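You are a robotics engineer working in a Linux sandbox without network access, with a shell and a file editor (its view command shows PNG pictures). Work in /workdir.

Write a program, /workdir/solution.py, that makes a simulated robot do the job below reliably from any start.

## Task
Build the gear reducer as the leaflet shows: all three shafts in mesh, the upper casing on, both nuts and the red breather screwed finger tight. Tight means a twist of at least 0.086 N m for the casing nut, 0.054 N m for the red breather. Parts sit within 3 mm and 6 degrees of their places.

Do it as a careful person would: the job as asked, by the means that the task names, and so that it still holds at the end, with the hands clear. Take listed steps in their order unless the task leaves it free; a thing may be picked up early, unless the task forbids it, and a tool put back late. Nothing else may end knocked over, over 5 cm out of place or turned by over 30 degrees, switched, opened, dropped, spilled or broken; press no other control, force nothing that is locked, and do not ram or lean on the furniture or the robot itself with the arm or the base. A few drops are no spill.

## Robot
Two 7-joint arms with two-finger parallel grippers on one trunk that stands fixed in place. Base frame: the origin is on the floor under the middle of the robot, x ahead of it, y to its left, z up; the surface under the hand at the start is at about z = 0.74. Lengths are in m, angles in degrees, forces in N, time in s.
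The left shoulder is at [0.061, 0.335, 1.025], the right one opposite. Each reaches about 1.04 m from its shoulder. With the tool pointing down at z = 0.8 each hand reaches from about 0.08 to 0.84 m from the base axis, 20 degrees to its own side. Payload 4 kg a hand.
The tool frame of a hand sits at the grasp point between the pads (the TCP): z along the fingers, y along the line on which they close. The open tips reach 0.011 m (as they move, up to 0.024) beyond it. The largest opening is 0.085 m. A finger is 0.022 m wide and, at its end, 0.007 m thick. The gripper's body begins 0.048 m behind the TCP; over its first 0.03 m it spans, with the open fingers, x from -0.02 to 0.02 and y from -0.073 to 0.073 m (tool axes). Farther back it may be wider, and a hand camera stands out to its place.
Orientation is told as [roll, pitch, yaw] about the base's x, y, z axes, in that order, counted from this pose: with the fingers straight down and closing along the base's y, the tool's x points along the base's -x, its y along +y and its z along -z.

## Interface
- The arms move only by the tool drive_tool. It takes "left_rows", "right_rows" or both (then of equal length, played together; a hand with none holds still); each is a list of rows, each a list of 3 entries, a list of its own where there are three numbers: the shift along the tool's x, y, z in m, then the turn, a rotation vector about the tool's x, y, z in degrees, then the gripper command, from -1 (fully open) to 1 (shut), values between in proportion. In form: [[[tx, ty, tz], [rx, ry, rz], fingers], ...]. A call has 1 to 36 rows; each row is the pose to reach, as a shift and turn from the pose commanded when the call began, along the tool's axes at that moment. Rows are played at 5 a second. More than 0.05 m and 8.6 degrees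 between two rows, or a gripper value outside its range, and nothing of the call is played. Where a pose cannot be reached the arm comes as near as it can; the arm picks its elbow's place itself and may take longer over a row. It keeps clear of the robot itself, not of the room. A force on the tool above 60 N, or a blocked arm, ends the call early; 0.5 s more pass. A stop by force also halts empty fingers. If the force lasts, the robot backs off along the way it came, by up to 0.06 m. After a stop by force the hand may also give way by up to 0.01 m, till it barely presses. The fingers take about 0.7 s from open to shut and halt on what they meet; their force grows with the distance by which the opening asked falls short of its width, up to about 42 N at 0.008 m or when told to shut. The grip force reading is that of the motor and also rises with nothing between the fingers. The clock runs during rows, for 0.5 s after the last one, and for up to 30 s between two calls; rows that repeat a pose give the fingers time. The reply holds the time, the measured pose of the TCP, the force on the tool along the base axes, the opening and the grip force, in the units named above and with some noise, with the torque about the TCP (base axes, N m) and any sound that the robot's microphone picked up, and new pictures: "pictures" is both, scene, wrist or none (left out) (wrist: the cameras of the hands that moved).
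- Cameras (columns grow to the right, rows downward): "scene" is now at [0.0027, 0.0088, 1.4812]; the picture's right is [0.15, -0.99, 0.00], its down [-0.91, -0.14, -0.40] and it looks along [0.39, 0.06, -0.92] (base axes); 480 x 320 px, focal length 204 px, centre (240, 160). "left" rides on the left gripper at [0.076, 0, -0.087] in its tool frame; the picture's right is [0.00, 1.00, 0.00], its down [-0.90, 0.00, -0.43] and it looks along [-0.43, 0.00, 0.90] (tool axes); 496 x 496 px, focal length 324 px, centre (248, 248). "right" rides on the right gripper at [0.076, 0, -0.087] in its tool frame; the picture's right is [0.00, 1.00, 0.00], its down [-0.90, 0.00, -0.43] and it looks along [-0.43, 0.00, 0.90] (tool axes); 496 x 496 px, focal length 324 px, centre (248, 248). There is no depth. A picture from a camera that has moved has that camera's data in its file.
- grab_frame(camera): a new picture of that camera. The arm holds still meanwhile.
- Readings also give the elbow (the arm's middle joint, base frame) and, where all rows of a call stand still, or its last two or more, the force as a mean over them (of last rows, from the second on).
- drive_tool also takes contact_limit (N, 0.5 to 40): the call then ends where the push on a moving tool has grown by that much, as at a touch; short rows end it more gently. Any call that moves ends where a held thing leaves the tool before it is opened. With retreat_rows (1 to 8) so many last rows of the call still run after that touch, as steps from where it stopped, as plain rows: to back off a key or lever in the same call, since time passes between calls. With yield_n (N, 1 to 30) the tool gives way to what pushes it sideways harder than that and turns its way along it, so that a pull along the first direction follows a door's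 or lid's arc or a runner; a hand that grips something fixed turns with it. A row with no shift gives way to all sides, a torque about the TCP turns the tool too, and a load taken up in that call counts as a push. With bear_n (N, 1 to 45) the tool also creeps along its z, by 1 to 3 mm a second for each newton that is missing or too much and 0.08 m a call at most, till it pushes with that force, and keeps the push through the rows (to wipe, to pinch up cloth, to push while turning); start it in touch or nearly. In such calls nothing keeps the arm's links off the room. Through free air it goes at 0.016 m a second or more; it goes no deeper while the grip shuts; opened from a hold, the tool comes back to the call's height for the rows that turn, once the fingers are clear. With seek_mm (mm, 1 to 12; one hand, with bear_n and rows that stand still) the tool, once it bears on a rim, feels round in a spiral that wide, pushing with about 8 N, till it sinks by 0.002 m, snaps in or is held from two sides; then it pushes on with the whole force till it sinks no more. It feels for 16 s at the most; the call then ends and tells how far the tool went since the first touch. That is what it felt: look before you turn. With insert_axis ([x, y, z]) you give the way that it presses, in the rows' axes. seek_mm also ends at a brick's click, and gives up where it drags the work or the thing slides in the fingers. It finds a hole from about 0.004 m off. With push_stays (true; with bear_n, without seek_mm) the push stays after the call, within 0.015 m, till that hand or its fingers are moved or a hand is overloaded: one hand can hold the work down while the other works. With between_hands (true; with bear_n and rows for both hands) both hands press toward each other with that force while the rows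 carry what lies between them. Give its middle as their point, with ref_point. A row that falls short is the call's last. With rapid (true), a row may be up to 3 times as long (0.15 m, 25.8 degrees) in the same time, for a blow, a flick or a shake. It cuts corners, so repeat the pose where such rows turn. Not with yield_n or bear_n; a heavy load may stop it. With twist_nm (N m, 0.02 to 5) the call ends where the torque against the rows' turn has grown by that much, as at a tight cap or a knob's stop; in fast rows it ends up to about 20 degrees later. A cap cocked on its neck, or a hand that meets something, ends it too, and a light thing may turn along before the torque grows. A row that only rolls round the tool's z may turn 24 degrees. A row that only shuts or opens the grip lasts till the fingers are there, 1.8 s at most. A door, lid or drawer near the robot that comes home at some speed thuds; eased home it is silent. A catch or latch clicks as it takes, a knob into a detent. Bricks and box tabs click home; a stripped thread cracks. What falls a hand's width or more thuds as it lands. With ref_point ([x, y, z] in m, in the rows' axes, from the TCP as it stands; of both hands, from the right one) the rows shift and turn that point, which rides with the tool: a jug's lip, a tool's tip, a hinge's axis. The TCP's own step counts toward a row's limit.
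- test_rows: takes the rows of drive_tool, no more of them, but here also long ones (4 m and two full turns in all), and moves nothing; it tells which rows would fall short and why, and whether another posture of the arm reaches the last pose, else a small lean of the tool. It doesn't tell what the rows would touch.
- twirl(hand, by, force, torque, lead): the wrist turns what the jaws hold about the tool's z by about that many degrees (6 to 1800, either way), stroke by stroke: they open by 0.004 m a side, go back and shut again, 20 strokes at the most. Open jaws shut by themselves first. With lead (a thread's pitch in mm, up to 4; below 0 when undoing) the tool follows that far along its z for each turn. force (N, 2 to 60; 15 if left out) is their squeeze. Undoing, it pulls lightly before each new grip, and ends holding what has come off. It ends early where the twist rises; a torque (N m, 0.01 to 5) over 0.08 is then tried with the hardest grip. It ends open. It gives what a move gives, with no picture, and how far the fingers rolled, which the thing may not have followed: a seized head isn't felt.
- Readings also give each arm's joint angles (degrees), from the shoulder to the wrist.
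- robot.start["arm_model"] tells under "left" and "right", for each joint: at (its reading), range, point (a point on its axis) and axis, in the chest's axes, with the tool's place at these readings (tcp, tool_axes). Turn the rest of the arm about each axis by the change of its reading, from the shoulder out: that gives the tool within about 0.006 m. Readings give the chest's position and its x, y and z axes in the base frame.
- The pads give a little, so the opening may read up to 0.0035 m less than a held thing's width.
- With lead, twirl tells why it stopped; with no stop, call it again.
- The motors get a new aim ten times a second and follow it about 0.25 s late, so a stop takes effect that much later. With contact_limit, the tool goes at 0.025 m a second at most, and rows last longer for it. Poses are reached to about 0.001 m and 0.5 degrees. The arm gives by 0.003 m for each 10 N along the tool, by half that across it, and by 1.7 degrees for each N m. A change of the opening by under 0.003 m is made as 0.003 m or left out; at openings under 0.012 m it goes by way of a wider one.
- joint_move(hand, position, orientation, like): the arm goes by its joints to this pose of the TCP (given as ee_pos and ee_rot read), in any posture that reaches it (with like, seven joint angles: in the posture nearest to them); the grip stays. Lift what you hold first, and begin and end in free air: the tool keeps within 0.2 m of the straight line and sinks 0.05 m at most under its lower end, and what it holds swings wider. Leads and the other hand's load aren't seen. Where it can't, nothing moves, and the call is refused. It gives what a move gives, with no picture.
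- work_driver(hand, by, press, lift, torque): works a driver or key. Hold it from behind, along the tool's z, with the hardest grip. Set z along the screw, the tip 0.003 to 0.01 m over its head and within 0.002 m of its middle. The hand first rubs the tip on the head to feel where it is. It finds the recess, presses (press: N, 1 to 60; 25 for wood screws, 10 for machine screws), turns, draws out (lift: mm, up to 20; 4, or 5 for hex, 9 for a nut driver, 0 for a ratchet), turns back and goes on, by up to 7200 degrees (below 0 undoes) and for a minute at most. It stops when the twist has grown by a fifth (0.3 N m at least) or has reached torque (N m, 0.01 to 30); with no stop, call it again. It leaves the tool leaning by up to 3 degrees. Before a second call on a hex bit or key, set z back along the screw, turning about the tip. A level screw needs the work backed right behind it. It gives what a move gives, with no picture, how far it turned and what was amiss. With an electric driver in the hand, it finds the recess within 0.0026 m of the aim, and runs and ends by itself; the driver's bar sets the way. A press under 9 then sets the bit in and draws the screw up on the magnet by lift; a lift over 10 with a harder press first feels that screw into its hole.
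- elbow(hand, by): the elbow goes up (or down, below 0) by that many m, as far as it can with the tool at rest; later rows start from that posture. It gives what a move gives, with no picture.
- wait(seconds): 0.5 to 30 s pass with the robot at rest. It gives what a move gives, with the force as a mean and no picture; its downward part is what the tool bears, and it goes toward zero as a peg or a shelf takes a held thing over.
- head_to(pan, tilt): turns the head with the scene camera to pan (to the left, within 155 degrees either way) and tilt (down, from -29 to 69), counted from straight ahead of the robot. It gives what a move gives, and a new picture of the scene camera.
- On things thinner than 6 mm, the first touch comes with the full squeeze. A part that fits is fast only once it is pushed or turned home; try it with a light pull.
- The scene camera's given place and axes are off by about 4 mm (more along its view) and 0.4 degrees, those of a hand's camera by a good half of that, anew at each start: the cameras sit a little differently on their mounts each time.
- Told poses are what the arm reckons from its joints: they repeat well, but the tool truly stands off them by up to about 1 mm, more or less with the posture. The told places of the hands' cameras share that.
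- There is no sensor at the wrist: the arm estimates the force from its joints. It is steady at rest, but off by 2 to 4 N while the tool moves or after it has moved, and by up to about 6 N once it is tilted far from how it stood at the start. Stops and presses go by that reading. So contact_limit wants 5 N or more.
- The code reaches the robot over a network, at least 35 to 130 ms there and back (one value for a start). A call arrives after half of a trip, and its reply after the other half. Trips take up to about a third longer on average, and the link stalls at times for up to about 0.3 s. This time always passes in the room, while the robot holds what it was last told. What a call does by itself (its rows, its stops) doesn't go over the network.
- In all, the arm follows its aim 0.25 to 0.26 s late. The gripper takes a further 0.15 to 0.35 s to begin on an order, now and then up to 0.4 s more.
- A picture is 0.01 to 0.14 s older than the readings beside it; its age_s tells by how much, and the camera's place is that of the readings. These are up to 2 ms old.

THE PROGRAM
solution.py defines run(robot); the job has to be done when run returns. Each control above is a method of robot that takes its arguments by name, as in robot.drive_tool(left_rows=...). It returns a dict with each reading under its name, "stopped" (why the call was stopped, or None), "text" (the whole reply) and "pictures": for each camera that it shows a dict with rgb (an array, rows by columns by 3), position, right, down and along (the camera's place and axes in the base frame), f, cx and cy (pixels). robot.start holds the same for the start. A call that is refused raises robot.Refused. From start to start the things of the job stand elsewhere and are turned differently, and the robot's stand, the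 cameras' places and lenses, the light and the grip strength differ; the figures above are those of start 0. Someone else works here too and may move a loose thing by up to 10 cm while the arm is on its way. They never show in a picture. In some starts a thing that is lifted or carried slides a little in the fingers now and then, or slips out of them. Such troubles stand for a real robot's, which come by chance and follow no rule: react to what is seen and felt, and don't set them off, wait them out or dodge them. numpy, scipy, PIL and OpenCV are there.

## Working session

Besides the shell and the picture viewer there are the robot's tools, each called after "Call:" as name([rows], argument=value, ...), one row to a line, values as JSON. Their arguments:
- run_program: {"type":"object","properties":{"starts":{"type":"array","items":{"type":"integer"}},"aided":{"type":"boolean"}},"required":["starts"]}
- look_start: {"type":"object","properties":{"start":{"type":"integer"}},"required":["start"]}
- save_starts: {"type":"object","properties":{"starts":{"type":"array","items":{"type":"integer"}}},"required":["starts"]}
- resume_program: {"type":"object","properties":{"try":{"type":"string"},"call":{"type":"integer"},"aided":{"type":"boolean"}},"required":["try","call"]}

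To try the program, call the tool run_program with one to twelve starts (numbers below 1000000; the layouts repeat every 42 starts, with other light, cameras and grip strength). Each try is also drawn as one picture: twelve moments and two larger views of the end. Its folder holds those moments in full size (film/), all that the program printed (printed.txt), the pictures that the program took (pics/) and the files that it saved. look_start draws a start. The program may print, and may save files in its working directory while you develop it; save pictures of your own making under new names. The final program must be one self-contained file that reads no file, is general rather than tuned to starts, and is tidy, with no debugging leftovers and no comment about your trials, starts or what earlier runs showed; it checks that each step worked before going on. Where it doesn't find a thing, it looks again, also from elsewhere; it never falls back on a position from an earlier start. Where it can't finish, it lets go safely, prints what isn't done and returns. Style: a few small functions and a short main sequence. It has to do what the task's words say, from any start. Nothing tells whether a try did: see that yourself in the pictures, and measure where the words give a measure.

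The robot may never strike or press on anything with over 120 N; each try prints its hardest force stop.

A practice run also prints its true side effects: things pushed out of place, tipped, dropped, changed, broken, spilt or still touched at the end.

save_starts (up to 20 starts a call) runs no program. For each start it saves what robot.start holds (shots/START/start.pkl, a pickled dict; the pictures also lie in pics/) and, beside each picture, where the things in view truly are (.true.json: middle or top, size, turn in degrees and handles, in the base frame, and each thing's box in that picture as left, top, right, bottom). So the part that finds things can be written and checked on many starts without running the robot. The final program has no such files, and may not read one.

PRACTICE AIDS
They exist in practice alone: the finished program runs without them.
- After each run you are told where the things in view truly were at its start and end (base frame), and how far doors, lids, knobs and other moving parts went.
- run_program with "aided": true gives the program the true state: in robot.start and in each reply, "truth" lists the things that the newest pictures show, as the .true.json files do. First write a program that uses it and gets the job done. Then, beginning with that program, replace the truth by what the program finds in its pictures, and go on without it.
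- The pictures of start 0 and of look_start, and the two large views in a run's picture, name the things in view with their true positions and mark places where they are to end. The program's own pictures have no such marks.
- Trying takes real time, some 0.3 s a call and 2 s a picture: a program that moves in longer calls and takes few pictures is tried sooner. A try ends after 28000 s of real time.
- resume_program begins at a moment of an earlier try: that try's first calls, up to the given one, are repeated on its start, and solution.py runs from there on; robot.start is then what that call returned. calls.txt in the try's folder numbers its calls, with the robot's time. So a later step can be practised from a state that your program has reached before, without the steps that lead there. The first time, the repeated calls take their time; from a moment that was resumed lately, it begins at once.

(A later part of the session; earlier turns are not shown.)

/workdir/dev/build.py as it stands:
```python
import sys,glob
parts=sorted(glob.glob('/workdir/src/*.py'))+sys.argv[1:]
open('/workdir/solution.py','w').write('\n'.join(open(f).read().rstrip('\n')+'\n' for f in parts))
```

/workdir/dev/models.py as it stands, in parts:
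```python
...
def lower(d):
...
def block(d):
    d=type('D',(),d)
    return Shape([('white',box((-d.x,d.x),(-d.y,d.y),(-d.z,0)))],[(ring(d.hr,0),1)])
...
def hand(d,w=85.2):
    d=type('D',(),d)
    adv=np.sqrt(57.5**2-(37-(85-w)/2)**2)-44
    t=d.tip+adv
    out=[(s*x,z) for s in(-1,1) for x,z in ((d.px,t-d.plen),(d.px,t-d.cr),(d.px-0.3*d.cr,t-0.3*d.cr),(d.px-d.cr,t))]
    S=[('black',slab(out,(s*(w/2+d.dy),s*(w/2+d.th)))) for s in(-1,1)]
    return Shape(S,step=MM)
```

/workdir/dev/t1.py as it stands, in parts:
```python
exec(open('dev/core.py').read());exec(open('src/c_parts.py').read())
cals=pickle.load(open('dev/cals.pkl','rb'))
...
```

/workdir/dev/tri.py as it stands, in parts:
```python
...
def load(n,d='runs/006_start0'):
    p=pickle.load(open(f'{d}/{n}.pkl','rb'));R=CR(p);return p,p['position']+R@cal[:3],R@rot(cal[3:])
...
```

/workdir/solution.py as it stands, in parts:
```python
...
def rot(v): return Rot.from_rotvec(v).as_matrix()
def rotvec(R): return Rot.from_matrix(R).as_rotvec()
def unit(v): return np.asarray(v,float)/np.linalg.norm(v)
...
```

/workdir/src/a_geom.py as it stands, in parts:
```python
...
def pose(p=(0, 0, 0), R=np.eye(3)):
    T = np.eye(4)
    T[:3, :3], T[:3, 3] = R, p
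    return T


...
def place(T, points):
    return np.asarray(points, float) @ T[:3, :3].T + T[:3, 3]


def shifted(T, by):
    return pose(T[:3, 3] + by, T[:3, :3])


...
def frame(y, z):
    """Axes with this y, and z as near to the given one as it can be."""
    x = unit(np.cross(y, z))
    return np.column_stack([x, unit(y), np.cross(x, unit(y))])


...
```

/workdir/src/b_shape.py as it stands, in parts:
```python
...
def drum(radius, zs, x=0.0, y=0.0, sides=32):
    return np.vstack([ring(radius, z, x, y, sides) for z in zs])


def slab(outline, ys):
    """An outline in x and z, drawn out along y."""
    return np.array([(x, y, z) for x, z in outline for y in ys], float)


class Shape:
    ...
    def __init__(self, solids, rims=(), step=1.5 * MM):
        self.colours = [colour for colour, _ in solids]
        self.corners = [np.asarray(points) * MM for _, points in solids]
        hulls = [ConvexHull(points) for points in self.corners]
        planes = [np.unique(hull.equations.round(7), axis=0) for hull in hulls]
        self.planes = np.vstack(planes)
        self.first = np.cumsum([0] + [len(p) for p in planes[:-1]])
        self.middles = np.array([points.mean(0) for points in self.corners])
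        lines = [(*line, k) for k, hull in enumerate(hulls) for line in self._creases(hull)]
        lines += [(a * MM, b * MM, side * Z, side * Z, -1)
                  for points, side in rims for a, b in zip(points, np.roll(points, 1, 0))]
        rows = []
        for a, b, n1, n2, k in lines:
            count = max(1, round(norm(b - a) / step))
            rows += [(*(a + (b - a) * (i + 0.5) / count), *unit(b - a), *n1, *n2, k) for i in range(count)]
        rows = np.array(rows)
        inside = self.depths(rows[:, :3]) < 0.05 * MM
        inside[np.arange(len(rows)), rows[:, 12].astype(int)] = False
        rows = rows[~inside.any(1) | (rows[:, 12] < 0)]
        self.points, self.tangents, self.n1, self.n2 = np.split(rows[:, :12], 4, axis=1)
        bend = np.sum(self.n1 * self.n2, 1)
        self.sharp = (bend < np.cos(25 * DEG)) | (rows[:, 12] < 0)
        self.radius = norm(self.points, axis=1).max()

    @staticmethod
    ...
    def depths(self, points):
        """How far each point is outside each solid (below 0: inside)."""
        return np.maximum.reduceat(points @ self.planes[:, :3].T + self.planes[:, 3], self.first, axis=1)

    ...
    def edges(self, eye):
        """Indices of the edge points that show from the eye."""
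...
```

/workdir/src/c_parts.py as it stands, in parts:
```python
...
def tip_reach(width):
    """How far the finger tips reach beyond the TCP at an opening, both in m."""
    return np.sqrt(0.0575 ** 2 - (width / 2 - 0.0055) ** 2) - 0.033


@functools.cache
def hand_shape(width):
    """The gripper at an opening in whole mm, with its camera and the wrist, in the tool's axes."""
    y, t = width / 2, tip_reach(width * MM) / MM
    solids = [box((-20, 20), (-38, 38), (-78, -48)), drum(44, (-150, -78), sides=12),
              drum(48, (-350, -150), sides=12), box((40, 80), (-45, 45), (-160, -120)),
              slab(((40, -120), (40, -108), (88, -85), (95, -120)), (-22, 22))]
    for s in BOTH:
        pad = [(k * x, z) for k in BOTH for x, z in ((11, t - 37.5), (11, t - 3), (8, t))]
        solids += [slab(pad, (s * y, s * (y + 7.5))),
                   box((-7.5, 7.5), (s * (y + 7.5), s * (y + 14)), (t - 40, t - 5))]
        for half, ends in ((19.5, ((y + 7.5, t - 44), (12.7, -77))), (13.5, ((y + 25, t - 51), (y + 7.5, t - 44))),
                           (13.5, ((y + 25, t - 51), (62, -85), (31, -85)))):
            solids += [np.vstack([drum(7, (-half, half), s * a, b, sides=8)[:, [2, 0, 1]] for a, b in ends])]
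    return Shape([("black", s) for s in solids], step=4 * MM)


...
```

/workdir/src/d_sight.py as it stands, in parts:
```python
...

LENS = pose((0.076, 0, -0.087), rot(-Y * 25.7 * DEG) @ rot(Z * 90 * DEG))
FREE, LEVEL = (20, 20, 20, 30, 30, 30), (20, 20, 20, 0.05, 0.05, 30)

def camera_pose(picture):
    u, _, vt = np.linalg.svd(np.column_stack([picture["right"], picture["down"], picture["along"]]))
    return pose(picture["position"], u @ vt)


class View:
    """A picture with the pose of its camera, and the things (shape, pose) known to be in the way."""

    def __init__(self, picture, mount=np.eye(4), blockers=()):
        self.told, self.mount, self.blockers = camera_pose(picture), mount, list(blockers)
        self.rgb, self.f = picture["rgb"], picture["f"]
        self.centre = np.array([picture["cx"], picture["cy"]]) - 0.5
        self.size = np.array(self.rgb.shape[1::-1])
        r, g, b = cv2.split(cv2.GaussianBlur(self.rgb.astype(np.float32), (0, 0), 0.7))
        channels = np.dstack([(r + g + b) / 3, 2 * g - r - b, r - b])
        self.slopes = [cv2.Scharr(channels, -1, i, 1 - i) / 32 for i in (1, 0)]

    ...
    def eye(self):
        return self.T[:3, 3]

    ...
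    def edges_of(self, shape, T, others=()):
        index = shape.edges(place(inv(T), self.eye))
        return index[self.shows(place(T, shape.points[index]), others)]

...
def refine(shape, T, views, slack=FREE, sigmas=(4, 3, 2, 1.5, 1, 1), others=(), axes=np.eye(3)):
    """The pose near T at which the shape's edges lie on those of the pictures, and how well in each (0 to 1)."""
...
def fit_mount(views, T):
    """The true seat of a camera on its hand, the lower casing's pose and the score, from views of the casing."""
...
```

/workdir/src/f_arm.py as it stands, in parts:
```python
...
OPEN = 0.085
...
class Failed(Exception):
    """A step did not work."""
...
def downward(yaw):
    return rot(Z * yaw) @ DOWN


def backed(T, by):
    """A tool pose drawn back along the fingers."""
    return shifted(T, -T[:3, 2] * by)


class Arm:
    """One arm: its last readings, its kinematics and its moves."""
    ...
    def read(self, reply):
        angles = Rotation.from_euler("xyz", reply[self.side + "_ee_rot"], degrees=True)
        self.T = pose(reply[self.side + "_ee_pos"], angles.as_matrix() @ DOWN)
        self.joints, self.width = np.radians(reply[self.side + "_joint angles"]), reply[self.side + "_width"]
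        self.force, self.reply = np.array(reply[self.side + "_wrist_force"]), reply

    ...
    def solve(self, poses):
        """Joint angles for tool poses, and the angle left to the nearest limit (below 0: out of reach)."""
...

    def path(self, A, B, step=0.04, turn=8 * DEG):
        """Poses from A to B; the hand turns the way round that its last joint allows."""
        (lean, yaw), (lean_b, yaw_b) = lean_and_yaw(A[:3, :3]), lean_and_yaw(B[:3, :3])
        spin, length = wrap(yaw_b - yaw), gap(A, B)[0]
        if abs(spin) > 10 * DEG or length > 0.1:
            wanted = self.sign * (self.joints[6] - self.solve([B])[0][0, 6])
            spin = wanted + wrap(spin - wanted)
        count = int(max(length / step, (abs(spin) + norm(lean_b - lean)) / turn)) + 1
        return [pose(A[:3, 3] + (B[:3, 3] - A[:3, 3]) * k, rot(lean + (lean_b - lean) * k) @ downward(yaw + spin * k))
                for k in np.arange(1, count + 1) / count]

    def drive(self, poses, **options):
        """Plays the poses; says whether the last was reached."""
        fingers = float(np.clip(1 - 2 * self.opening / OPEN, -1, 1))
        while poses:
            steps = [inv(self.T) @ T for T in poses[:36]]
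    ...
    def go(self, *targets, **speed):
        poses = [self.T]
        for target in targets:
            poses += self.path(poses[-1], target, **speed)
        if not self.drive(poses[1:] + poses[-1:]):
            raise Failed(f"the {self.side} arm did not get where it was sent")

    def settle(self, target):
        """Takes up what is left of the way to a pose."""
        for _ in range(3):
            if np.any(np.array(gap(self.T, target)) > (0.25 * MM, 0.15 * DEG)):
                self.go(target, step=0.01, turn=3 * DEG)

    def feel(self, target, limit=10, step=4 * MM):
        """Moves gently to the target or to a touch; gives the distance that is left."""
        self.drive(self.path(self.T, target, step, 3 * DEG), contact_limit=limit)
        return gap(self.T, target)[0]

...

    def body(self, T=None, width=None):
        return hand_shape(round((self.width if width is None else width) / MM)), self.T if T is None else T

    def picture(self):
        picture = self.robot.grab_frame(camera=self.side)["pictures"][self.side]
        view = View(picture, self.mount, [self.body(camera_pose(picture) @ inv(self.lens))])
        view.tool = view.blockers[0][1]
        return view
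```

```bash
cd /workdir; python3 - <<'E'
s=open('src/d_sight.py').read()
s=s.replace('''LENS = pose((0.076, 0, -0.087), rot(-Y * 25.7 * DEG) @ rot(Z * 90 * DEG))
''','')
s=s.replace('''    def __init__(self, picture, mount=np.eye(4), blockers=()):
        self.told, self.mount, self.blockers = camera_pose(picture), mount, list(blockers)''','''    def __init__(self, picture, told, mount=np.eye(4), blockers=()):
        self.told, self.mount, self.blockers = told, mount, list(blockers)''')
open('src/d_sight.py','w').write(s)
s=open('src/f_arm.py').read()
i=s.index('    def picture(self):')
s=s[:i]+'''    def picture(self):
        self.drive([self.T], pictures="wrist")
        return View(self.reply["pictures"][self.side], self.T @ self.lens, self.mount, [self.body()])

    def facing(self, point, R, distance):
        """The tool pose with these axes from which the camera has the point in the middle of its picture."""
        return pose(point - R @ (self.lens[:3, 3] + self.lens[:3, 2] * distance), R)
'''
s=s.replace('''        count = int(max(length / step, (abs(spin) + norm(lean_b - lean)) / turn)) + 1
        return [pose(A[:3, 3] + (B[:3, 3] - A[:3, 3]) * k, rot(lean + (lean_b - lean) * k) @ downward(yaw + spin * k))
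                for k in np.arange(1, count + 1) / count]
''','''        count = int(max(length / step, (abs(spin) + norm(lean_b - lean)) / turn)) + 1
        shares = np.arange(1, count + 1) / count
        points = A[:3, 3] + np.outer(shares, B[:3, 3] - A[:3, 3])
        out = points[:, :2] - self.pivots[0, :2]
        nearest = min(0.36, *[norm(T[:2, 3] - self.pivots[0, :2]) for T in (A, B)]) if length > 0.1 else 0
        points[:, :2] += out * np.maximum(nearest / norm(out, axis=1, keepdims=True) - 1, 0)
        return [pose(p, rot(lean + (lean_b - lean) * k) @ downward(yaw + spin * k)) for p, k in zip(points, shares)]
''').replace('def path(self, A, B, step=0.04','def path(self, A, B, step=0.035').replace('"""Poses from A to B; the hand turns the way round that its last joint allows."""','"""Poses from A to B that keep off the shoulder and turn the way round that the last joint allows."""')
open('src/f_arm.py','w').write(s)
E
cat > src/g_plan.py <<'E'

# ---------------------------------------------------------------- grips and ways

HOVER = 0.045
PLAY = 0.012


@dataclass(eq=False)
class Part:
    """A thing on the bench: its shape, the angle after which it looks the same, and where it was last seen."""
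    name: str
    shape: Shape
    period: float = 0.0
    T: np.ndarray = None
    fitted: bool = False


@dataclass
class Grip:
    T: np.ndarray
    width: float


def pinches(point, across, width, depth, leans=(0,)):
    """Grips that close along `across` with the tips `depth` beyond the point, leaning about that line."""
    axes = [rot(across * lean * DEG) @ frame(s * across, -Z) for lean in leans for s in BOTH]
    return [Grip(pose(point + R[:, 2] * (depth - tip_reach(width)), R), width) for R in axes]


def lean_of(T):
    return np.arccos(np.clip(-T[2, 2], -1, 1))


def clearance(body, obstacles, floor=BENCH):
    """How far a (shape, pose) keeps from the obstacles and from the bench."""
    shape, T = body
    points = place(T, shape.points)
    least = points[:, 2].min() - floor
    for other, U in obstacles:
        for solid, near in ((other, place(inv(U), points)), (shape, place(inv(T) @ U, other.points))):
            near = near[np.all((near > solid.low - 0.02) & (near < solid.high + 0.02), axis=1)]
            if len(near):
                least = min(least, solid.depths(near).min())
    return least


def travel(job, arm, target, load=None):
    """Up, over and down to the target, no higher than the hand and its load (part, pose in the hand) need."""
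    obstacles = job.obstacles(load[0] if load else None)

    def free(T):
        bodies = [arm.body(T, OPEN)] + ([(load[0].shape, T @ load[1])] if load else [])
        return all(clearance(body, obstacles) > 0.012 for body in bodies)

    for height in np.arange(min(arm.T[2, 3], target[2, 3]), 1.1, 0.012):
        ends = [shifted(T, Z * max(height - T[2, 3], 0)) for T in (arm.T, target)]
        if all(free(T) for T in arm.path(*ends, 0.02, 12 * DEG)[::-1]):
            break
    arm.go(*ends, target)


def best_plan(job, part, T, grips, goals):
    """The easiest (arm, grip, tool pose at the goal) that takes a part from T to one of goals(pose in the hand)."""
    pairs = [(grip, target) for grip in grips if lean_of(grip.T) < 62 * DEG for target in goals(inv(grip.T) @ T)]
    options = []
    for arm in job.arms if pairs else ():
        poses = [U for grip, target in pairs
                 for U in (grip.T, lookout(grip.T), backed(grip.T, 0.09), target, shifted(target, Z * 0.06))]
        spare = arm.solve(poses)[1].reshape(len(pairs), -1).min(1)
        options += [(lean_of(grip.T) + lean_of(target) + 2 * max(20 * DEG - room, 0) - 0.05 * room
                     + 0.2 * gap(grip.T, target)[0] - 0.3 * arm.sign * T[1, 3], arm, grip, target)
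                    for (grip, target), room in zip(pairs, spare) if room > 0]
    obstacles = job.obstacles(part)
    for _, arm, grip, target in sorted(options, key=lambda option: option[0]):
        poses = (grip.T, backed(grip.T, HOVER / 2), lookout(grip.T), target)
        if all(clearance(arm.body(U, grip.width + PLAY), obstacles, BENCH - MM) > 1.5 * MM for U in poses):
            return arm, grip, target
    return None


def lookout(T):
    """Where the camera is straight above what the tool at T would hold."""
    return T @ pose((-0.06, 0, -HOVER - 0.025))


def spun(goal, held, spins):
    """Tool poses that bring a held part to the goal, turned about its own axis by these angles."""
    return [goal @ pose(R=rot(Z * spin)) @ inv(held) for spin in spins]


def most_upright(goal, held):
    """As spun, for the one turn that leaves the tool the most upright."""
    down, fingers = goal[:3, :3].T @ -Z, held[:3, :3].T @ Z
    return spun(goal, held, [np.arctan2(down[1], down[0]) - np.arctan2(fingers[1], fingers[0])])
E
python3 - <<'E'
s=open('/workdir/src/b_shape.py').read()
s=s.replace('''        self.radius = norm(self.points, axis=1).max()
''','''        self.radius, self.low, self.high = norm(self.points, axis=1).max(), self.points.min(0), self.points.max(0)
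''')
open('/workdir/src/b_shape.py','w').write(s)
E
cat > src/h_steps.py <<'E'

# ---------------------------------------------------------------- the job

SEEN = 0.3


class Job:
    """The robot and what is known of the bench."""

    def __init__(self, robot):
        self.robot, self.arms = robot, [Arm(robot, side) for side in ("left", "right")]
        self.lower, self.upper = Part("lower casing", LOWER), Part("upper casing", UPPER)
        self.shafts = {key: Part(name, SHAFTS[key], period * DEG) for key, name, period in (
            ("output", "output shaft", 15), ("counter", "countershaft", 30), ("pinion", "pinion shaft", 30))}
        self.nuts = [Part("casing nut", NUT, 60 * DEG) for _ in STUDS]
        self.breather = Part("red breather", BREATHER, 60 * DEG)
        self.block, self.rest = Part("plug block", BLOCK), Part("shaft rest", REST)
        self.parts = [self.lower, self.upper, self.rest, self.block, *self.shafts.values(), self.breather, *self.nuts]

    def obstacles(self, but=None):
        return [(part.shape, part.T) for part in self.parts if part is not but and part.T is not None]


def park(job, arm):
    if arm.T[1, 3] * arm.sign < 0.55:
        travel(job, arm, pose((0.35, 0.62 * arm.sign, 0.98), downward(arm.sign * 90 * DEG)))


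def take_turn(job, arm):
    for other in job.arms:
        if other is not arm:
            park(job, other)


def calibrate(job, arm):
    """Finds how the camera truly sits on the hand, by looking at the lower casing from several sides."""
    take_turn(job, arm)
    middle, views = job.lower.T[:3, 3] - Z * 0.012, []
    for yaw in (0, 90, 180):
        for pitch in (15, -15):
            R = downward(arm.sign * yaw * DEG) @ rot(Y * pitch * DEG)
            stands = [arm.facing(middle - unit(middle - arm.pivots[0]) * (1, 1, 0) * back, R, 0.22)
                      for back in (0, 0.02, 0.04, 0.06)]
            for stand in [T for T, room in zip(stands, arm.solve(stands)[1]) if room > 0][:1]:
                travel(job, arm, stand)
                views.append(arm.picture())
    arm.mount, job.lower.T, score = fit_mount(views, job.lower.T)
    if score < SEEN:
        raise Failed("the lower casing was not made out")


def lock_on(part, T, views, slack=FREE, **options):
    """refine, tried from several turns of the part about its axis."""
    spins = np.arange(0, part.period, 5 * DEG if part.period < 1 else 20 * DEG) if part.period else [0]
    tries = [refine(part.shape, T @ pose(R=rot(Z * spin)), views, slack, **options) for spin in spins]
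    return max(tries, key=lambda result: result[1].mean())


def inspect(job, arm, part, grip):
    """Two close looks at a part on the way to a grip; they must agree."""
    travel(job, arm, lookout(grip))
    views = [arm.picture()]
    arm.go(backed(grip, HOVER))
    views.append(arm.picture())
    T, scores = lock_on(part, part.T, views, sigmas=(7, 5, 4, 3, 2, 1.5, 1, 1), others=job.obstacles(part))
    if scores.min() < SEEN:
        raise Failed(f"the {part.name} is not where it was")
    part.T = T


def pick(job, arm, part, grip, grips):
    """Takes the part and lifts it a little; gives its pose in the hand."""
    take_turn(job, arm)
    arm.opening = OPEN
    inspect(job, arm, part, grip.T)
    grip = min(grips(part.T), key=lambda new: gap(new.T, grip.T)[1])
    arm.opening = grip.width + PLAY
    arm.go(backed(grip.T, 0.02))
    arm.settle(backed(grip.T, 0.02))
    if arm.feel(grip.T) > 2 * MM:
        raise Failed(f"the fingers met something on the way to the {part.name}")
    arm.settle(grip.T)
    arm.fingers(0)
    if abs(arm.width - grip.width + 1.5 * MM) > 3.5 * MM:
        raise Failed(f"the fingers missed the {part.name}")
    held = inv(arm.T) @ part.T
    arm.go(shifted(arm.T, Z * 0.02), step=0.01)
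    return in_hand(job, arm, part, held, arm.picture())


def in_hand(job, arm, part, held, view):
    """Where the part now sits in the hand."""
    T, scores = refine(part.shape, arm.T @ held, [view], (3, 0.5, 3, 2, 10, 2), (7, 5, 4, 3, 2, 1.5, 1, 1),
                       axes=arm.T[:3, :3])
    if scores[0] < SEEN:
        raise Failed(f"the {part.name} has shifted in the fingers")
    return inv(arm.T) @ T


def aim(job, arm, part, held, base):
    """From above the goal: where the part sits in the hand, and where its base is as this arm sees it."""
    view = arm.picture()
    held = in_hand(job, arm, part, held, view)
    others = [(shape, T) for shape, T in job.obstacles(part) if shape is not base.shape]
    T, scores = refine(base.shape, base.T, [view], (2, 2, 0.1, 0.01, 0.01, 1), (3, 2, 1.5, 1, 1),
                       others + [(part.shape, arm.T @ held)])
    if scores[0] < SEEN:
        raise Failed(f"the {base.name} is not where it was")
    return held, T


def release(arm, width):
    arm.fingers(width + PLAY)
    arm.go(backed(arm.T, HOVER), step=0.015)


# ---------------------------------------------------------------- shafts

def bearing_grips(T):
    return pinches(T[:3, 3], T[:3, 2], 0.056, -5.5 * MM, (0, 15, -15, 30, -30))


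def seat_of(key, casing):
    return casing @ pose((SEATS[key] * MM, 0, 0), rot(X * (90 if key == "output" else -90) * DEG))


def seat_shaft(job, key):
    part = job.shafts[key]
    plan = best_plan(job, part, part.T, bearing_grips(part.T), lambda held: most_upright(seat_of(key, job.lower.T), held))
    arm, grip, target = plan
    held = pick(job, arm, part, grip, bearing_grips)
    travel(job, arm, shifted(target, Z * 0.045), (part, held))
    held, casing = aim(job, arm, part, held, job.lower)
    target = most_upright(seat_of(key, casing), held)[0]
    arm.settle(shifted(target, Z * 0.034))
    left = arm.feel(shifted(target, -Z * 2 * MM), 10, 2.5 * MM)
    part.T = arm.T @ held
    release(arm, grip.width)
    arm.opening = OPEN
    inspect(job, arm, part, target)
    print(key, 'left', left, (inv(seat_of(key, casing)) @ part.T)[:3, 2:].T.round(4))
E
cat > dev/hooks.py <<'E'

import pickle, time, os
LOG = {'n': 0, 'q': []}
def _f(v, k=1e3, d=1): return np.round(np.asarray(v) * k, d).tolist()
_pic = Arm.picture
def _picture(self):
    v = _pic(self); LOG['n'] += 1; v.n = LOG['n']
    pickle.dump(dict(pic={k: x for k, x in self.reply['pictures'][self.side].items()}, tool=self.T, lens=self.lens, mount=self.mount, w=self.width, side=self.side, truth=self.reply.get('truth')), open(f"v{v.n:03d}.pkl", 'wb'))
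    return v
Arm.picture = _picture
_read = Arm.read
def _rd(self, reply):
    _read(self, reply); LOG['q'].append((self.side, self.T, self.joints))
    if reply.get('truth'): LOG.setdefault('truth', {}).update({t['name']: t for t in reply['truth']})
    extra = reply['text'].split('clock')[0].strip() + reply['text'].split('head pan')[-1].split('\n', 1)[-1][:400].strip() * ('head pan' in reply['text'])
    with open('log.txt', 'a') as f:
        print(f"{reply['clock']:.1f} {self.side[0]} p{_f(self.T[:3,3])} r{reply[self.side+'_ee_rot']} F{self.force.tolist()} M{reply[self.side+'_wrist_torque']} w{self.width*1e3:.1f} g{reply[self.side+'_grip_force']} q{_f(self.joints,1/DEG,0)} {reply['stopped'] or ''} {extra}", file=f)
Arm.read = _rd
def note(*a):
    with open('log.txt', 'a') as f: print('#', *a, file=f)
def _trace(name, show):
    fn = globals()[name]
    def w(*a, **k):
        t = time.process_time()
        try: r = fn(*a, **k)
        except Failed as e:
            note(name, 'FAILED', e); raise
        note(name, show(r, *a, **k), f'[{time.process_time()-t:.1f}s]'); return r
    globals()[name] = w
def _p(T): return f"{_f(T[:3,3])} z{_f(T[:3,2],1,3)} x{_f(T[:3,0],1,3)}"
_trace('lock_on', lambda r, part, T, views, *a, **k: f"{part.name} v{[v.n for v in views]} {_p(r[0])} moved {_f(r[0][:3,3]-T[:3,3])} s{_f(r[1],1,2)}")
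_trace('in_hand', lambda r, job, arm, part, held, view: f"{part.name} v{view.n} {_p(r)} moved {_f(r[:3,3]-held[:3,3])} {_f(rotvec(r[:3,:3]@held[:3,:3].T),1/DEG)}")
_trace('aim', lambda r, job, arm, part, held, base: f"base moved {_f(r[1][:3,3]-base.T[:3,3],d=2)} {_f(rotvec(r[1][:3,:3]@base.T[:3,:3].T),1/DEG,2)}")
_trace('fit_mount', lambda r, *a: f"{_f(r[0][:3,3],d=2)} {_f(rotvec(r[0][:3,:3]),1/DEG,2)} {_p(r[1])} s{r[2]:.2f}")
_trace('best_plan', lambda r, job, part, *a, **k: f"{part.name} " + (f"{r[0].side} grip {_p(r[1].T)} to {_p(r[2])}" if r else 'none'))
E
cat > dev/aided.py <<'E'

def seed(job, part, t):
    """pose hypotheses from the truth, settled with a look"""
    c, yaw, tilt = np.array(t['centre']), t['yaw'] * DEG, t['tilt'] * DEG
    R = rot(Z * yaw)
    if part.shape is REST: return [pose(c - Z * 0.018, R)]
    if part.shape is BLOCK: return [pose(c + Z * 0.006, R)]
    if part.shape is NUT: return [pose(c, R)]
    if part.shape is UPPER: return [pose(c - Z * 0.024, R @ rot(Z * k)) for k in (0, np.pi)]
    if part.shape is BREATHER:
        return [pose(c - a * 0.006, frame(np.cross(Z, a), a)) for a in [rot(Z * k * 30 * DEG) @ X for k in range(12)]]
    off = {'output shaft': 0.015, 'pinion shaft': 0.014, 'countershaft': 0}[part.name]
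    A = [s * R @ rot(X * k * tilt) @ Y for s in BOTH for k in ((1,) if tilt < 0.05 else BOTH)]
    return [pose(c + a * off, frame(unit(np.cross(Z, a)), a)) for a in A]

def truth_find(job, part, t, arm=None):
    H = seed(job, part, t); part.T = H[0]
    if part.shape in (REST, BLOCK): return
    c = np.array(t['centre'])
    for arm in sorted(job.arms, key=lambda a: -a.sign * c[1]):
        S = [arm.facing(c, downward(arm.sign * y * DEG), 0.25) for y in (90, 45, 135, 0, 180)]
        m = arm.solve(S)[1]
        if m.max() > 0: break
    take_turn(job, arm); travel(job, arm, S[int(m.argmax())]); v = arm.picture()
    new = [u for u in arm.reply['truth'] if u['name'] == part.name]
    if new: H = seed(job, part, min(new, key=lambda u: norm(u['centre'] - c)))
    r = max((refine(part.shape, T, [v], (3, 3, 1, 5, 5, 10), (5, 3, 2, 1.5, 1)) for T in H), key=lambda r: r[1][0])
    part.T = lock_on(part, r[0], [v], (3, 3, 1, 5, 5, 10))[0]

def truths(robot, job):
    T = list(robot.start['truth']); out = {}
    for part in job.parts[1:]:
        t = next((t for t in T if t['name'] == part.name), None)
        if t is None: print('no truth', part.name); continue
        T.remove(t); out[part] = t; part.T = seed(job, part, t)[0]
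    job.lower.T = pose(job.block.T[:3, 3] * (1, 1, 0) + (0.035, 0.322, 0.794), rot(-Z * 90 * DEG))
    return out

def save(job, tag):
    pickle.dump(([p.T for p in job.parts], [p.fitted for p in job.parts], [a.mount for a in job.arms], job.robot.start), open(f'state_{tag}.pkl', 'wb')); note('SAVED', tag)
    pickle.dump(LOG['q'], open('q.pkl', 'wb'))
E
cat > dev/main1.py <<'E'

def run(robot):
    job = Job(robot); tr = truths(robot, job)
    for arm in job.arms[::-1]: calibrate(job, arm)
    save(job, 'cal')
    try:
        for key in SEATS:
            truth_find(job, job.shafts[key], tr[job.shafts[key]])
            seat_shaft(job, key); save(job, key)
    except Failed as e:
        print('FAILED', e)
E
python3 dev/build.py dev/hooks.py dev/aided.py dev/main1.py; python3 -c "exec(open('solution.py').read())"
```

```text
(no output)
```

Call:
run_program(starts=[0], aided=true)

```text
start 0: the program crashed; ended at 26 s after 13 calls; force stops 0; side effects: none; picture: runs/008_start0/film.png
truly, at the start (base frame, m): output shaft middle [0.351, -0.072, 0.762], turned 177.0 degrees; countershaft middle [0.598, 0.087, 0.772], turned -88.0 degrees; pinion shaft middle [0.477, 0.337, 0.782], turned -74.0 degrees; upper casing middle [0.476, -0.258, 0.764], turned -11.0 degrees; casing nut middle [0.507, -0.432, 0.745], turned 153.0 degrees; casing nut middle [0.344, -0.405, 0.745], turned -161.0 degrees; red breather middle [0.562, -0.348, 0.75], turned -137.0 degrees; plug block middle [0.445, -0.38, 0.746], turned -90.0 degrees; shaft rest middle [0.512, 0.265, 0.758], turned -74.0 degrees; leaflet middle [0.796, 0.038, 0.873], turned -101.0 degrees
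truly, at the end (base frame, m): output shaft middle [0.351, -0.072, 0.762], turned 177.0 degrees; countershaft middle [0.598, 0.087, 0.772], turned -88.0 degrees; pinion shaft middle [0.477, 0.337, 0.782], turned -74.0 degrees; upper casing middle [0.476, -0.258, 0.764], turned -11.0 degrees; red breather middle [0.562, -0.348, 0.75], turned -137.0 degrees; leaflet middle [0.796, 0.038, 0.873], turned -101.0 degrees; shaft rest middle [0.512, 0.265, 0.758], turned -74.0 degrees; plug block middle [0.445, -0.38, 0.746], turned -90.0 degrees
Traceback (most recent call last):
  File "solution.py", line 832, in run
    for arm in job.arms[::-1]: calibrate(job, arm)
                               ~~~~~~~~~^^^^^^^^^^
  File "solution.py", line 655, in calibrate
    arm.mount, job.lower.T, score = fit_mount(views, job.lower.T)
                                    ~~~~~~~~~^^^^^^^^^^^^^^^^^^^^
  File "solution.py", line 775, in w
    try: r = fn(*a, **k)
             ~~^^^^^^^^^
  File "solution.py", line 368, in fit_mount
    offset, weight, rate = view.match(points, LOWER.tangents[index] @ T[:3, :3].T, sigma)
                           ~~~~~~~~~~^^^^^^^^^^^^^^^^^^^^^^^^^^^^^^^^^^^^^^^^^^^^^^^^^^^^
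  File "solution.py", line 314, in match
    gx, gy = [cv2.remap(g, grid, None, cv2.INTER_LINEAR) for g in self.slopes]
              ~~~~~~~~~^^^^^^^^^^^^^^^^^^^^^^^^^^^^^^^^^
cv2.error: OpenCV(4.12.0) /io/opencv/modules/imgproc/src/imgwarp.cpp:1703: error: (-215:Assertion failed) !_map1.empty() in function 'remap'
```

```bash
cd /workdir; cat runs/008_start0/log.txt | cut -c1-400; python3 - <<'E'
exec(open('dev/lib.py').read())
import pickle
d=pickle.load(open('runs/008_start0/v001.pkl','rb'));print(d['tool'],d['lens'],d['w'])
v=View(d['pic'],d['tool']@d['lens'])
sh=hand_shape(85);print(sh.depths(d['lens'][None,:3,3]).round(4))
E
```

```text
0.0 l p[443.6, 121.9, 1042.9] r[0.0, -0.1, -0.1] F[0.0, 0.0, 0.0] M[0.0, 0.0, 0.0] w85.1 g0.1 q[7.0, 21.0, -31.0, 84.0, 11.0, 78.0, 142.0]  , tilt: [8.5, 66.5]
0.0 r p[454.7, -298.3, 1063.3] r[0.1, -0.1, 0.0] F[0.0, 0.0, 0.0] M[0.0, 0.0, 0.0] w85.1 g0.1 q[-45.0, 34.0, -85.0, 88.0, 34.0, 89.0, 140.0]  , tilt: [8.5, 66.5]
4.2 l p[349.5, 619.7, 979.9] r[0.1, -0.1, 90.0] F[0.7, 0.1, -0.1] M[0.07, 0.05, 0.06] w85.1 g0.1 q[-42.0, 17.0, 4.0, 98.0, -1.0, 64.0, 136.0]  , tilt: [8.5, 66.5]
7.3 r p[490.3, -57.7, 894.3] r[-0.2, 14.9, 0.1] F[0.5, 0.5, 1.7] M[-0.06, 0.05, 0.09] w85.1 g0.0 q[2.0, 60.0, -64.0, 69.0, 39.0, 88.0, 121.0]  , tilt: [8.5, 66.5]
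8.1 r p[490.3, -57.8, 894.6] r[-0.2, 14.8, 0.1] F[0.6, 0.6, 1.7] M[-0.07, 0.07, 0.09] w85.1 g0.1 q[2.0, 60.0, -64.0, 69.0, 39.0, 88.0, 121.0]  , tilt: [8.5, 66.5]
10.1 r p[432.8, -58.7, 885.9] r[0.0, -14.6, -0.3] F[-0.4, -0.6, 1.0] M[0.09, -0.28, -0.05] w85.1 g0.1 q[5.0, 38.0, -57.0, 108.0, 57.0, 54.0, 89.0]  , tilt: [8.5, 66.5]
10.9 r p[432.8, -58.6, 885.7] r[0.0, -14.6, -0.3] F[-0.4, -0.5, 1.0] M[0.08, -0.29, -0.05] w85.1 g0.2 q[5.0, 38.0, -57.0, 108.0, 57.0, 54.0, 89.0]  , tilt: [8.5, 66.5]
14.9 r p[479.1, -68.8, 895.3] r[0.4, 14.9, -89.6] F[1.5, 0.7, 0.2] M[-0.1, 0.11, 0.12] w85.1 g0.0 q[-8.0, 40.0, -50.0, 97.0, 24.0, 48.0, 43.0]  , tilt: [8.5, 66.5]
15.7 r p[479.1, -68.8, 895.4] r[0.4, 14.9, -89.6] F[1.5, 0.7, 0.2] M[-0.09, 0.09, 0.12] w85.1 g0.0 q[-8.0, 40.0, -50.0, 97.0, 24.0, 48.0, 43.0]  , tilt: [8.5, 66.5]
17.7 r p[479.8, -10.1, 885.5] r[-0.3, -14.6, -90.2] F[0.1, 0.2, -0.9] M[-0.18, -0.25, -0.03] w85.1 g0.1 q[27.0, 50.0, -34.0, 70.0, 34.0, 81.0, 27.0]  , tilt: [8.5, 66.5]
18.4 r p[479.9, -10.1, 885.5] r[-0.3, -14.6, -90.2] F[0.1, 0.2, -0.8] M[-0.18, -0.25, -0.02] w85.1 g0.0 q[27.0, 50.0, -34.0, 70.0, 34.0, 81.0, 27.0]  , tilt: [8.5, 66.5]
22.5 r p[469.1, -57.1, 895.4] r[0.1, 15.1, -179.7] F[3.6, 0.4, 1.3] M[-0.12, 0.55, 0.09] w85.1 g0.1 q[30.0, 28.0, -13.0, 104.0, 25.0, 40.0, -59.0]  , tilt: [8.5, 66.5]
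23.3 r p[469.1, -57.1, 895.2] r[0.1, 15.0, -179.7] F[3.6, 0.4, 1.2] M[-0.13, 0.54, 0.09] w85.1 g0.1 q[30.0, 28.0, -13.0, 104.0, 25.0, 40.0, -59.0]  , tilt: [8.5, 66.5]
25.3 r p[527.8, -58.4, 884.6] r[0.0, -14.9, 179.9] F[-0.8, 0.1, 1.3] M[-0.11, -0.18, 0.12] w85.1 g0.1 q[19.0, 51.0, -17.0, 62.0, 6.0, 82.0, -33.0]  , tilt: [8.5, 66.5]
26.1 r p[527.7, -58.4, 884.8] r[0.0, -14.9, 179.9] F[-0.9, 0.1, 1.3] M[-0.12, -0.2, 0.13] w85.1 g0.0 q[19.0, 51.0, -17.0, 62.0, 6.0, 82.0, -33.0]  , tilt: [8.5, 66.5]
[[-0.96682192 -0.00263699 -0.25543772  0.4903    ]
 [-0.00168742  0.99999083 -0.00393648 -0.0578    ]
 [ 0.25544576 -0.00337484 -0.9668175   0.8946    ]
 [ 0.          0.          0.          1.        ]] [[ 8.87585574e-05 -9.02052938e-01 -4.31625405e-01  7.57490880e-02]
 [ 9.99999356e-01  5.68433674e-04 -9.82330419e-04  7.51026432e-04]
 [ 1.13146445e-03 -4.31625040e-01  9.02052407e-01 -8.65311598e-02]
 [ 0.00000000e+00  0.00000000e+00  0.00000000e+00  1.00000000e+00]] 0.0851
[[0.0557 0.0309 0.0635 0.0335 0.0039 0.0647 0.0682 0.0562 0.0624 0.0622
  0.0647 0.0682 0.0562 0.0622 0.0622]]
```

```bash
cd /workdir; cat >> dev/lib.py <<'E'
def load(run,n):
    d=pickle.load(open(glob.glob(f'/workdir/runs/{run}')[0]+f'/v{n:03d}.pkl','rb'))
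    v=View(d['pic'],d['tool']@d['lens'],d['mount'],[(hand_shape(round(d['w']*1e3)),d['tool'])]);v.d=d;v.n=n;return v
E
python3 - <<'E'
exec(open('dev/lib.py').read())
V=[load('008_start0',n) for n in range(1,7)]
T=pose((0.48,-0.058,0.794),rot(-Z*90*DEG))
for v in V:
    i=LOWER.edges(place(inv(T),v.eye));P=place(T,LOWER.points[i]);print(len(i),len(v.edges_of(LOWER,T)))
    sh,U=v.blockers[0];print(place(inv(U),v.eye))
print(fit_mount(V,T))
E
```

```text
1103 1076
[ 0.07574909  0.00075103 -0.08653116]
1100 1100
[ 0.07574909  0.00075103 -0.08653116]
1123 1123
[ 0.07574909  0.00075103 -0.08653116]
1183 1095
[ 0.07574909  0.00075103 -0.08653116]
1104 1077
[ 0.07574909  0.00075103 -0.08653116]
1081 1081
[ 0.07574909  0.00075103 -0.08653116]Traceback (most recent call last):
  File "<stdin>", line 7, in <module>
  File "/workdir/src/d_sight.py", line 114, in fit_mount
    offset, weight, rate = view.match(points, LOWER.tangents[index] @ T[:3, :3].T, sigma)
                           ~~~~~~~~~~^^^^^^^^^^^^^^^^^^^^^^^^^^^^^^^^^^^^^^^^^^^^^^^^^^^^
  File "/workdir/src/d_sight.py", line 60, in match
    gx, gy = [cv2.remap(g, grid, None, cv2.INTER_LINEAR) for g in self.slopes]
              ~~~~~~~~~^^^^^^^^^^^^^^^^^^^^^^^^^^^^^^^^^
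cv2.error: OpenCV(4.12.0) /io/opencv/modules/imgproc/src/imgwarp.cpp:1703: error: (-215:Assertion failed) !_map1.empty() in function 'remap'
```

```bash
cd /workdir; python3 - <<'E'
s=open('src/c_parts.py').read()
s=s.replace('''def hand_shape(width):
    """The gripper at an opening in whole mm, with its camera and the wrist, in the tool's axes."""''','''def hand_shape(width, wrist=False):
    """The gripper at an opening in whole mm, with or without the wrist and its camera, in the tool's axes."""''')
s=s.replace('''drum(44, (-150, -78), sides=12),
              drum(48, (-350, -150), sides=12), box((40, 80), (-45, 45), (-160, -120)),
              slab(((40, -120), (40, -108), (88, -85), (95, -120)), (-22, 22))]''','''drum(44, (-150, -78), sides=12)]
    if wrist:
        solids += [drum(48, (-350, -150), sides=12), box((40, 80), (-45, 45), (-160, -120)),
                   slab(((40, -120), (40, -100), (88, -80), (95, -120)), (-22, 22))]''')
open('src/c_parts.py','w').write(s)
s=open('src/f_arm.py').read()
s=s.replace('''    def body(self, T=None, width=None):
        return hand_shape(round((self.width if width is None else width) / MM)), self.T if T is None else T

''','')
s=s.replace('''        return View(self.reply["pictures"][self.side], self.T @ self.lens, self.mount, [self.body()])''','''        hand = hand_shape(round(self.width / MM)), self.T
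        return View(self.reply["pictures"][self.side], self.T @ self.lens, self.mount, [hand])''')
open('src/f_arm.py','w').write(s)
s=open('src/g_plan.py').read()
s=s.replace('arm.body(T, OPEN)','hand_at(T, max(arm.opening, arm.width))').replace('arm.body(U, grip.width + PLAY)','hand_at(U, grip.width + PLAY)')
s=s.replace('''def clearance(''','''def hand_at(T, width):
    return hand_shape(round(width / MM), True), T


def clearance(''')
open('src/g_plan.py','w').write(s)
s=open('dev/hooks.py').read()
s=s.replace("reply['text'].split('head pan')[-1].split('\\n', 1)[-1][:400].strip() * ('head pan' in reply['text'])","' '.join(reply['text'].split('head pan, tilt')[-1].split('\\n')[1:])[:600].strip()")
open('dev/hooks.py','w').write(s)
E
python3 dev/build.py dev/hooks.py dev/aided.py dev/main1.py; python3 - <<'E'
exec(open('dev/lib.py').read())
V=[load('008_start0',n) for n in range(1,7)]
T=pose((0.48,-0.058,0.794),rot(-Z*90*DEG))
print(fit_mount(V,T))
E
```

```text
(array([[ 9.99999262e-01, -1.19800331e-03,  2.03187307e-04,
        -1.02920530e-04],
       [ 1.19815431e-03,  9.99999005e-01, -7.44668120e-04,
         1.66624855e-03],
       [-2.02294990e-04,  7.44911020e-04,  9.99999702e-01,
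        -4.39132283e-03],
       [ 0.00000000e+00,  0.00000000e+00,  0.00000000e+00,
         1.00000000e+00]]), array([[ 9.82088556e-04,  9.99999518e-01, -2.83364993e-06,
         4.80202684e-01],
       [-9.99999518e-01,  9.82088557e-04,  3.08259223e-07,
        -5.75468730e-02],
       [ 3.11041969e-07,  2.83334582e-06,  1.00000000e+00,
         7.93928453e-01],
       [ 0.00000000e+00,  0.00000000e+00,  0.00000000e+00,
         1.00000000e+00]]), np.float64(0.5625277231515953))
```

Call:
run_program(starts=[0], aided=true)

```text
start 0: the program ran to its end; ended at 204 s after 115 calls; force stops 0; side effects: none; picture: runs/009_start0/film.png
truly, at the start (base frame, m): output shaft middle [0.351, -0.072, 0.762], turned 177.0 degrees; countershaft middle [0.598, 0.087, 0.772], turned -88.0 degrees; pinion shaft middle [0.477, 0.337, 0.782], turned -74.0 degrees; upper casing middle [0.476, -0.258, 0.764], turned -11.0 degrees; casing nut middle [0.507, -0.432, 0.745], turned 153.0 degrees; casing nut middle [0.344, -0.405, 0.745], turned -161.0 degrees; red breather middle [0.562, -0.348, 0.75], turned -137.0 degrees; plug block middle [0.445, -0.38, 0.746], turned -90.0 degrees; shaft rest middle [0.512, 0.265, 0.758], turned -74.0 degrees; leaflet middle [0.796, 0.038, 0.873], turned -101.0 degrees
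truly, at the end (base frame, m): output shaft middle [0.495, -0.095, 0.794], turned -90.0 degrees; countershaft middle [0.481, -0.05, 0.794], turned -90.0 degrees; pinion shaft middle [0.466, -0.005, 0.794], turned -90.0 degrees; upper casing middle [0.476, -0.258, 0.764], turned -11.0 degrees; red breather middle [0.562, -0.348, 0.75], turned -137.0 degrees; shaft rest middle [0.512, 0.265, 0.758], turned -74.0 degrees; leaflet middle [0.796, 0.038, 0.873], turned -101.0 degrees; plug block middle [0.445, -0.38, 0.746], turned -90.0 degrees
output left 0.0024465416315738267 [[-2.0e-03  7.9e-03  1.0e+00]
 [ 1.0e-04 -1.0e-04 -8.0e-04]]
counter left 0.0017730929029057911 [[ 5.5e-03  6.2e-03  1.0e+00]
 [-3.0e-04  1.0e-04  2.0e-04]]
pinion left 0.0014162949195504805 [[-9.200e-03 -1.560e-02  9.998e-01]
 [-8.000e-04  1.400e-03 -2.000e-04]]
```

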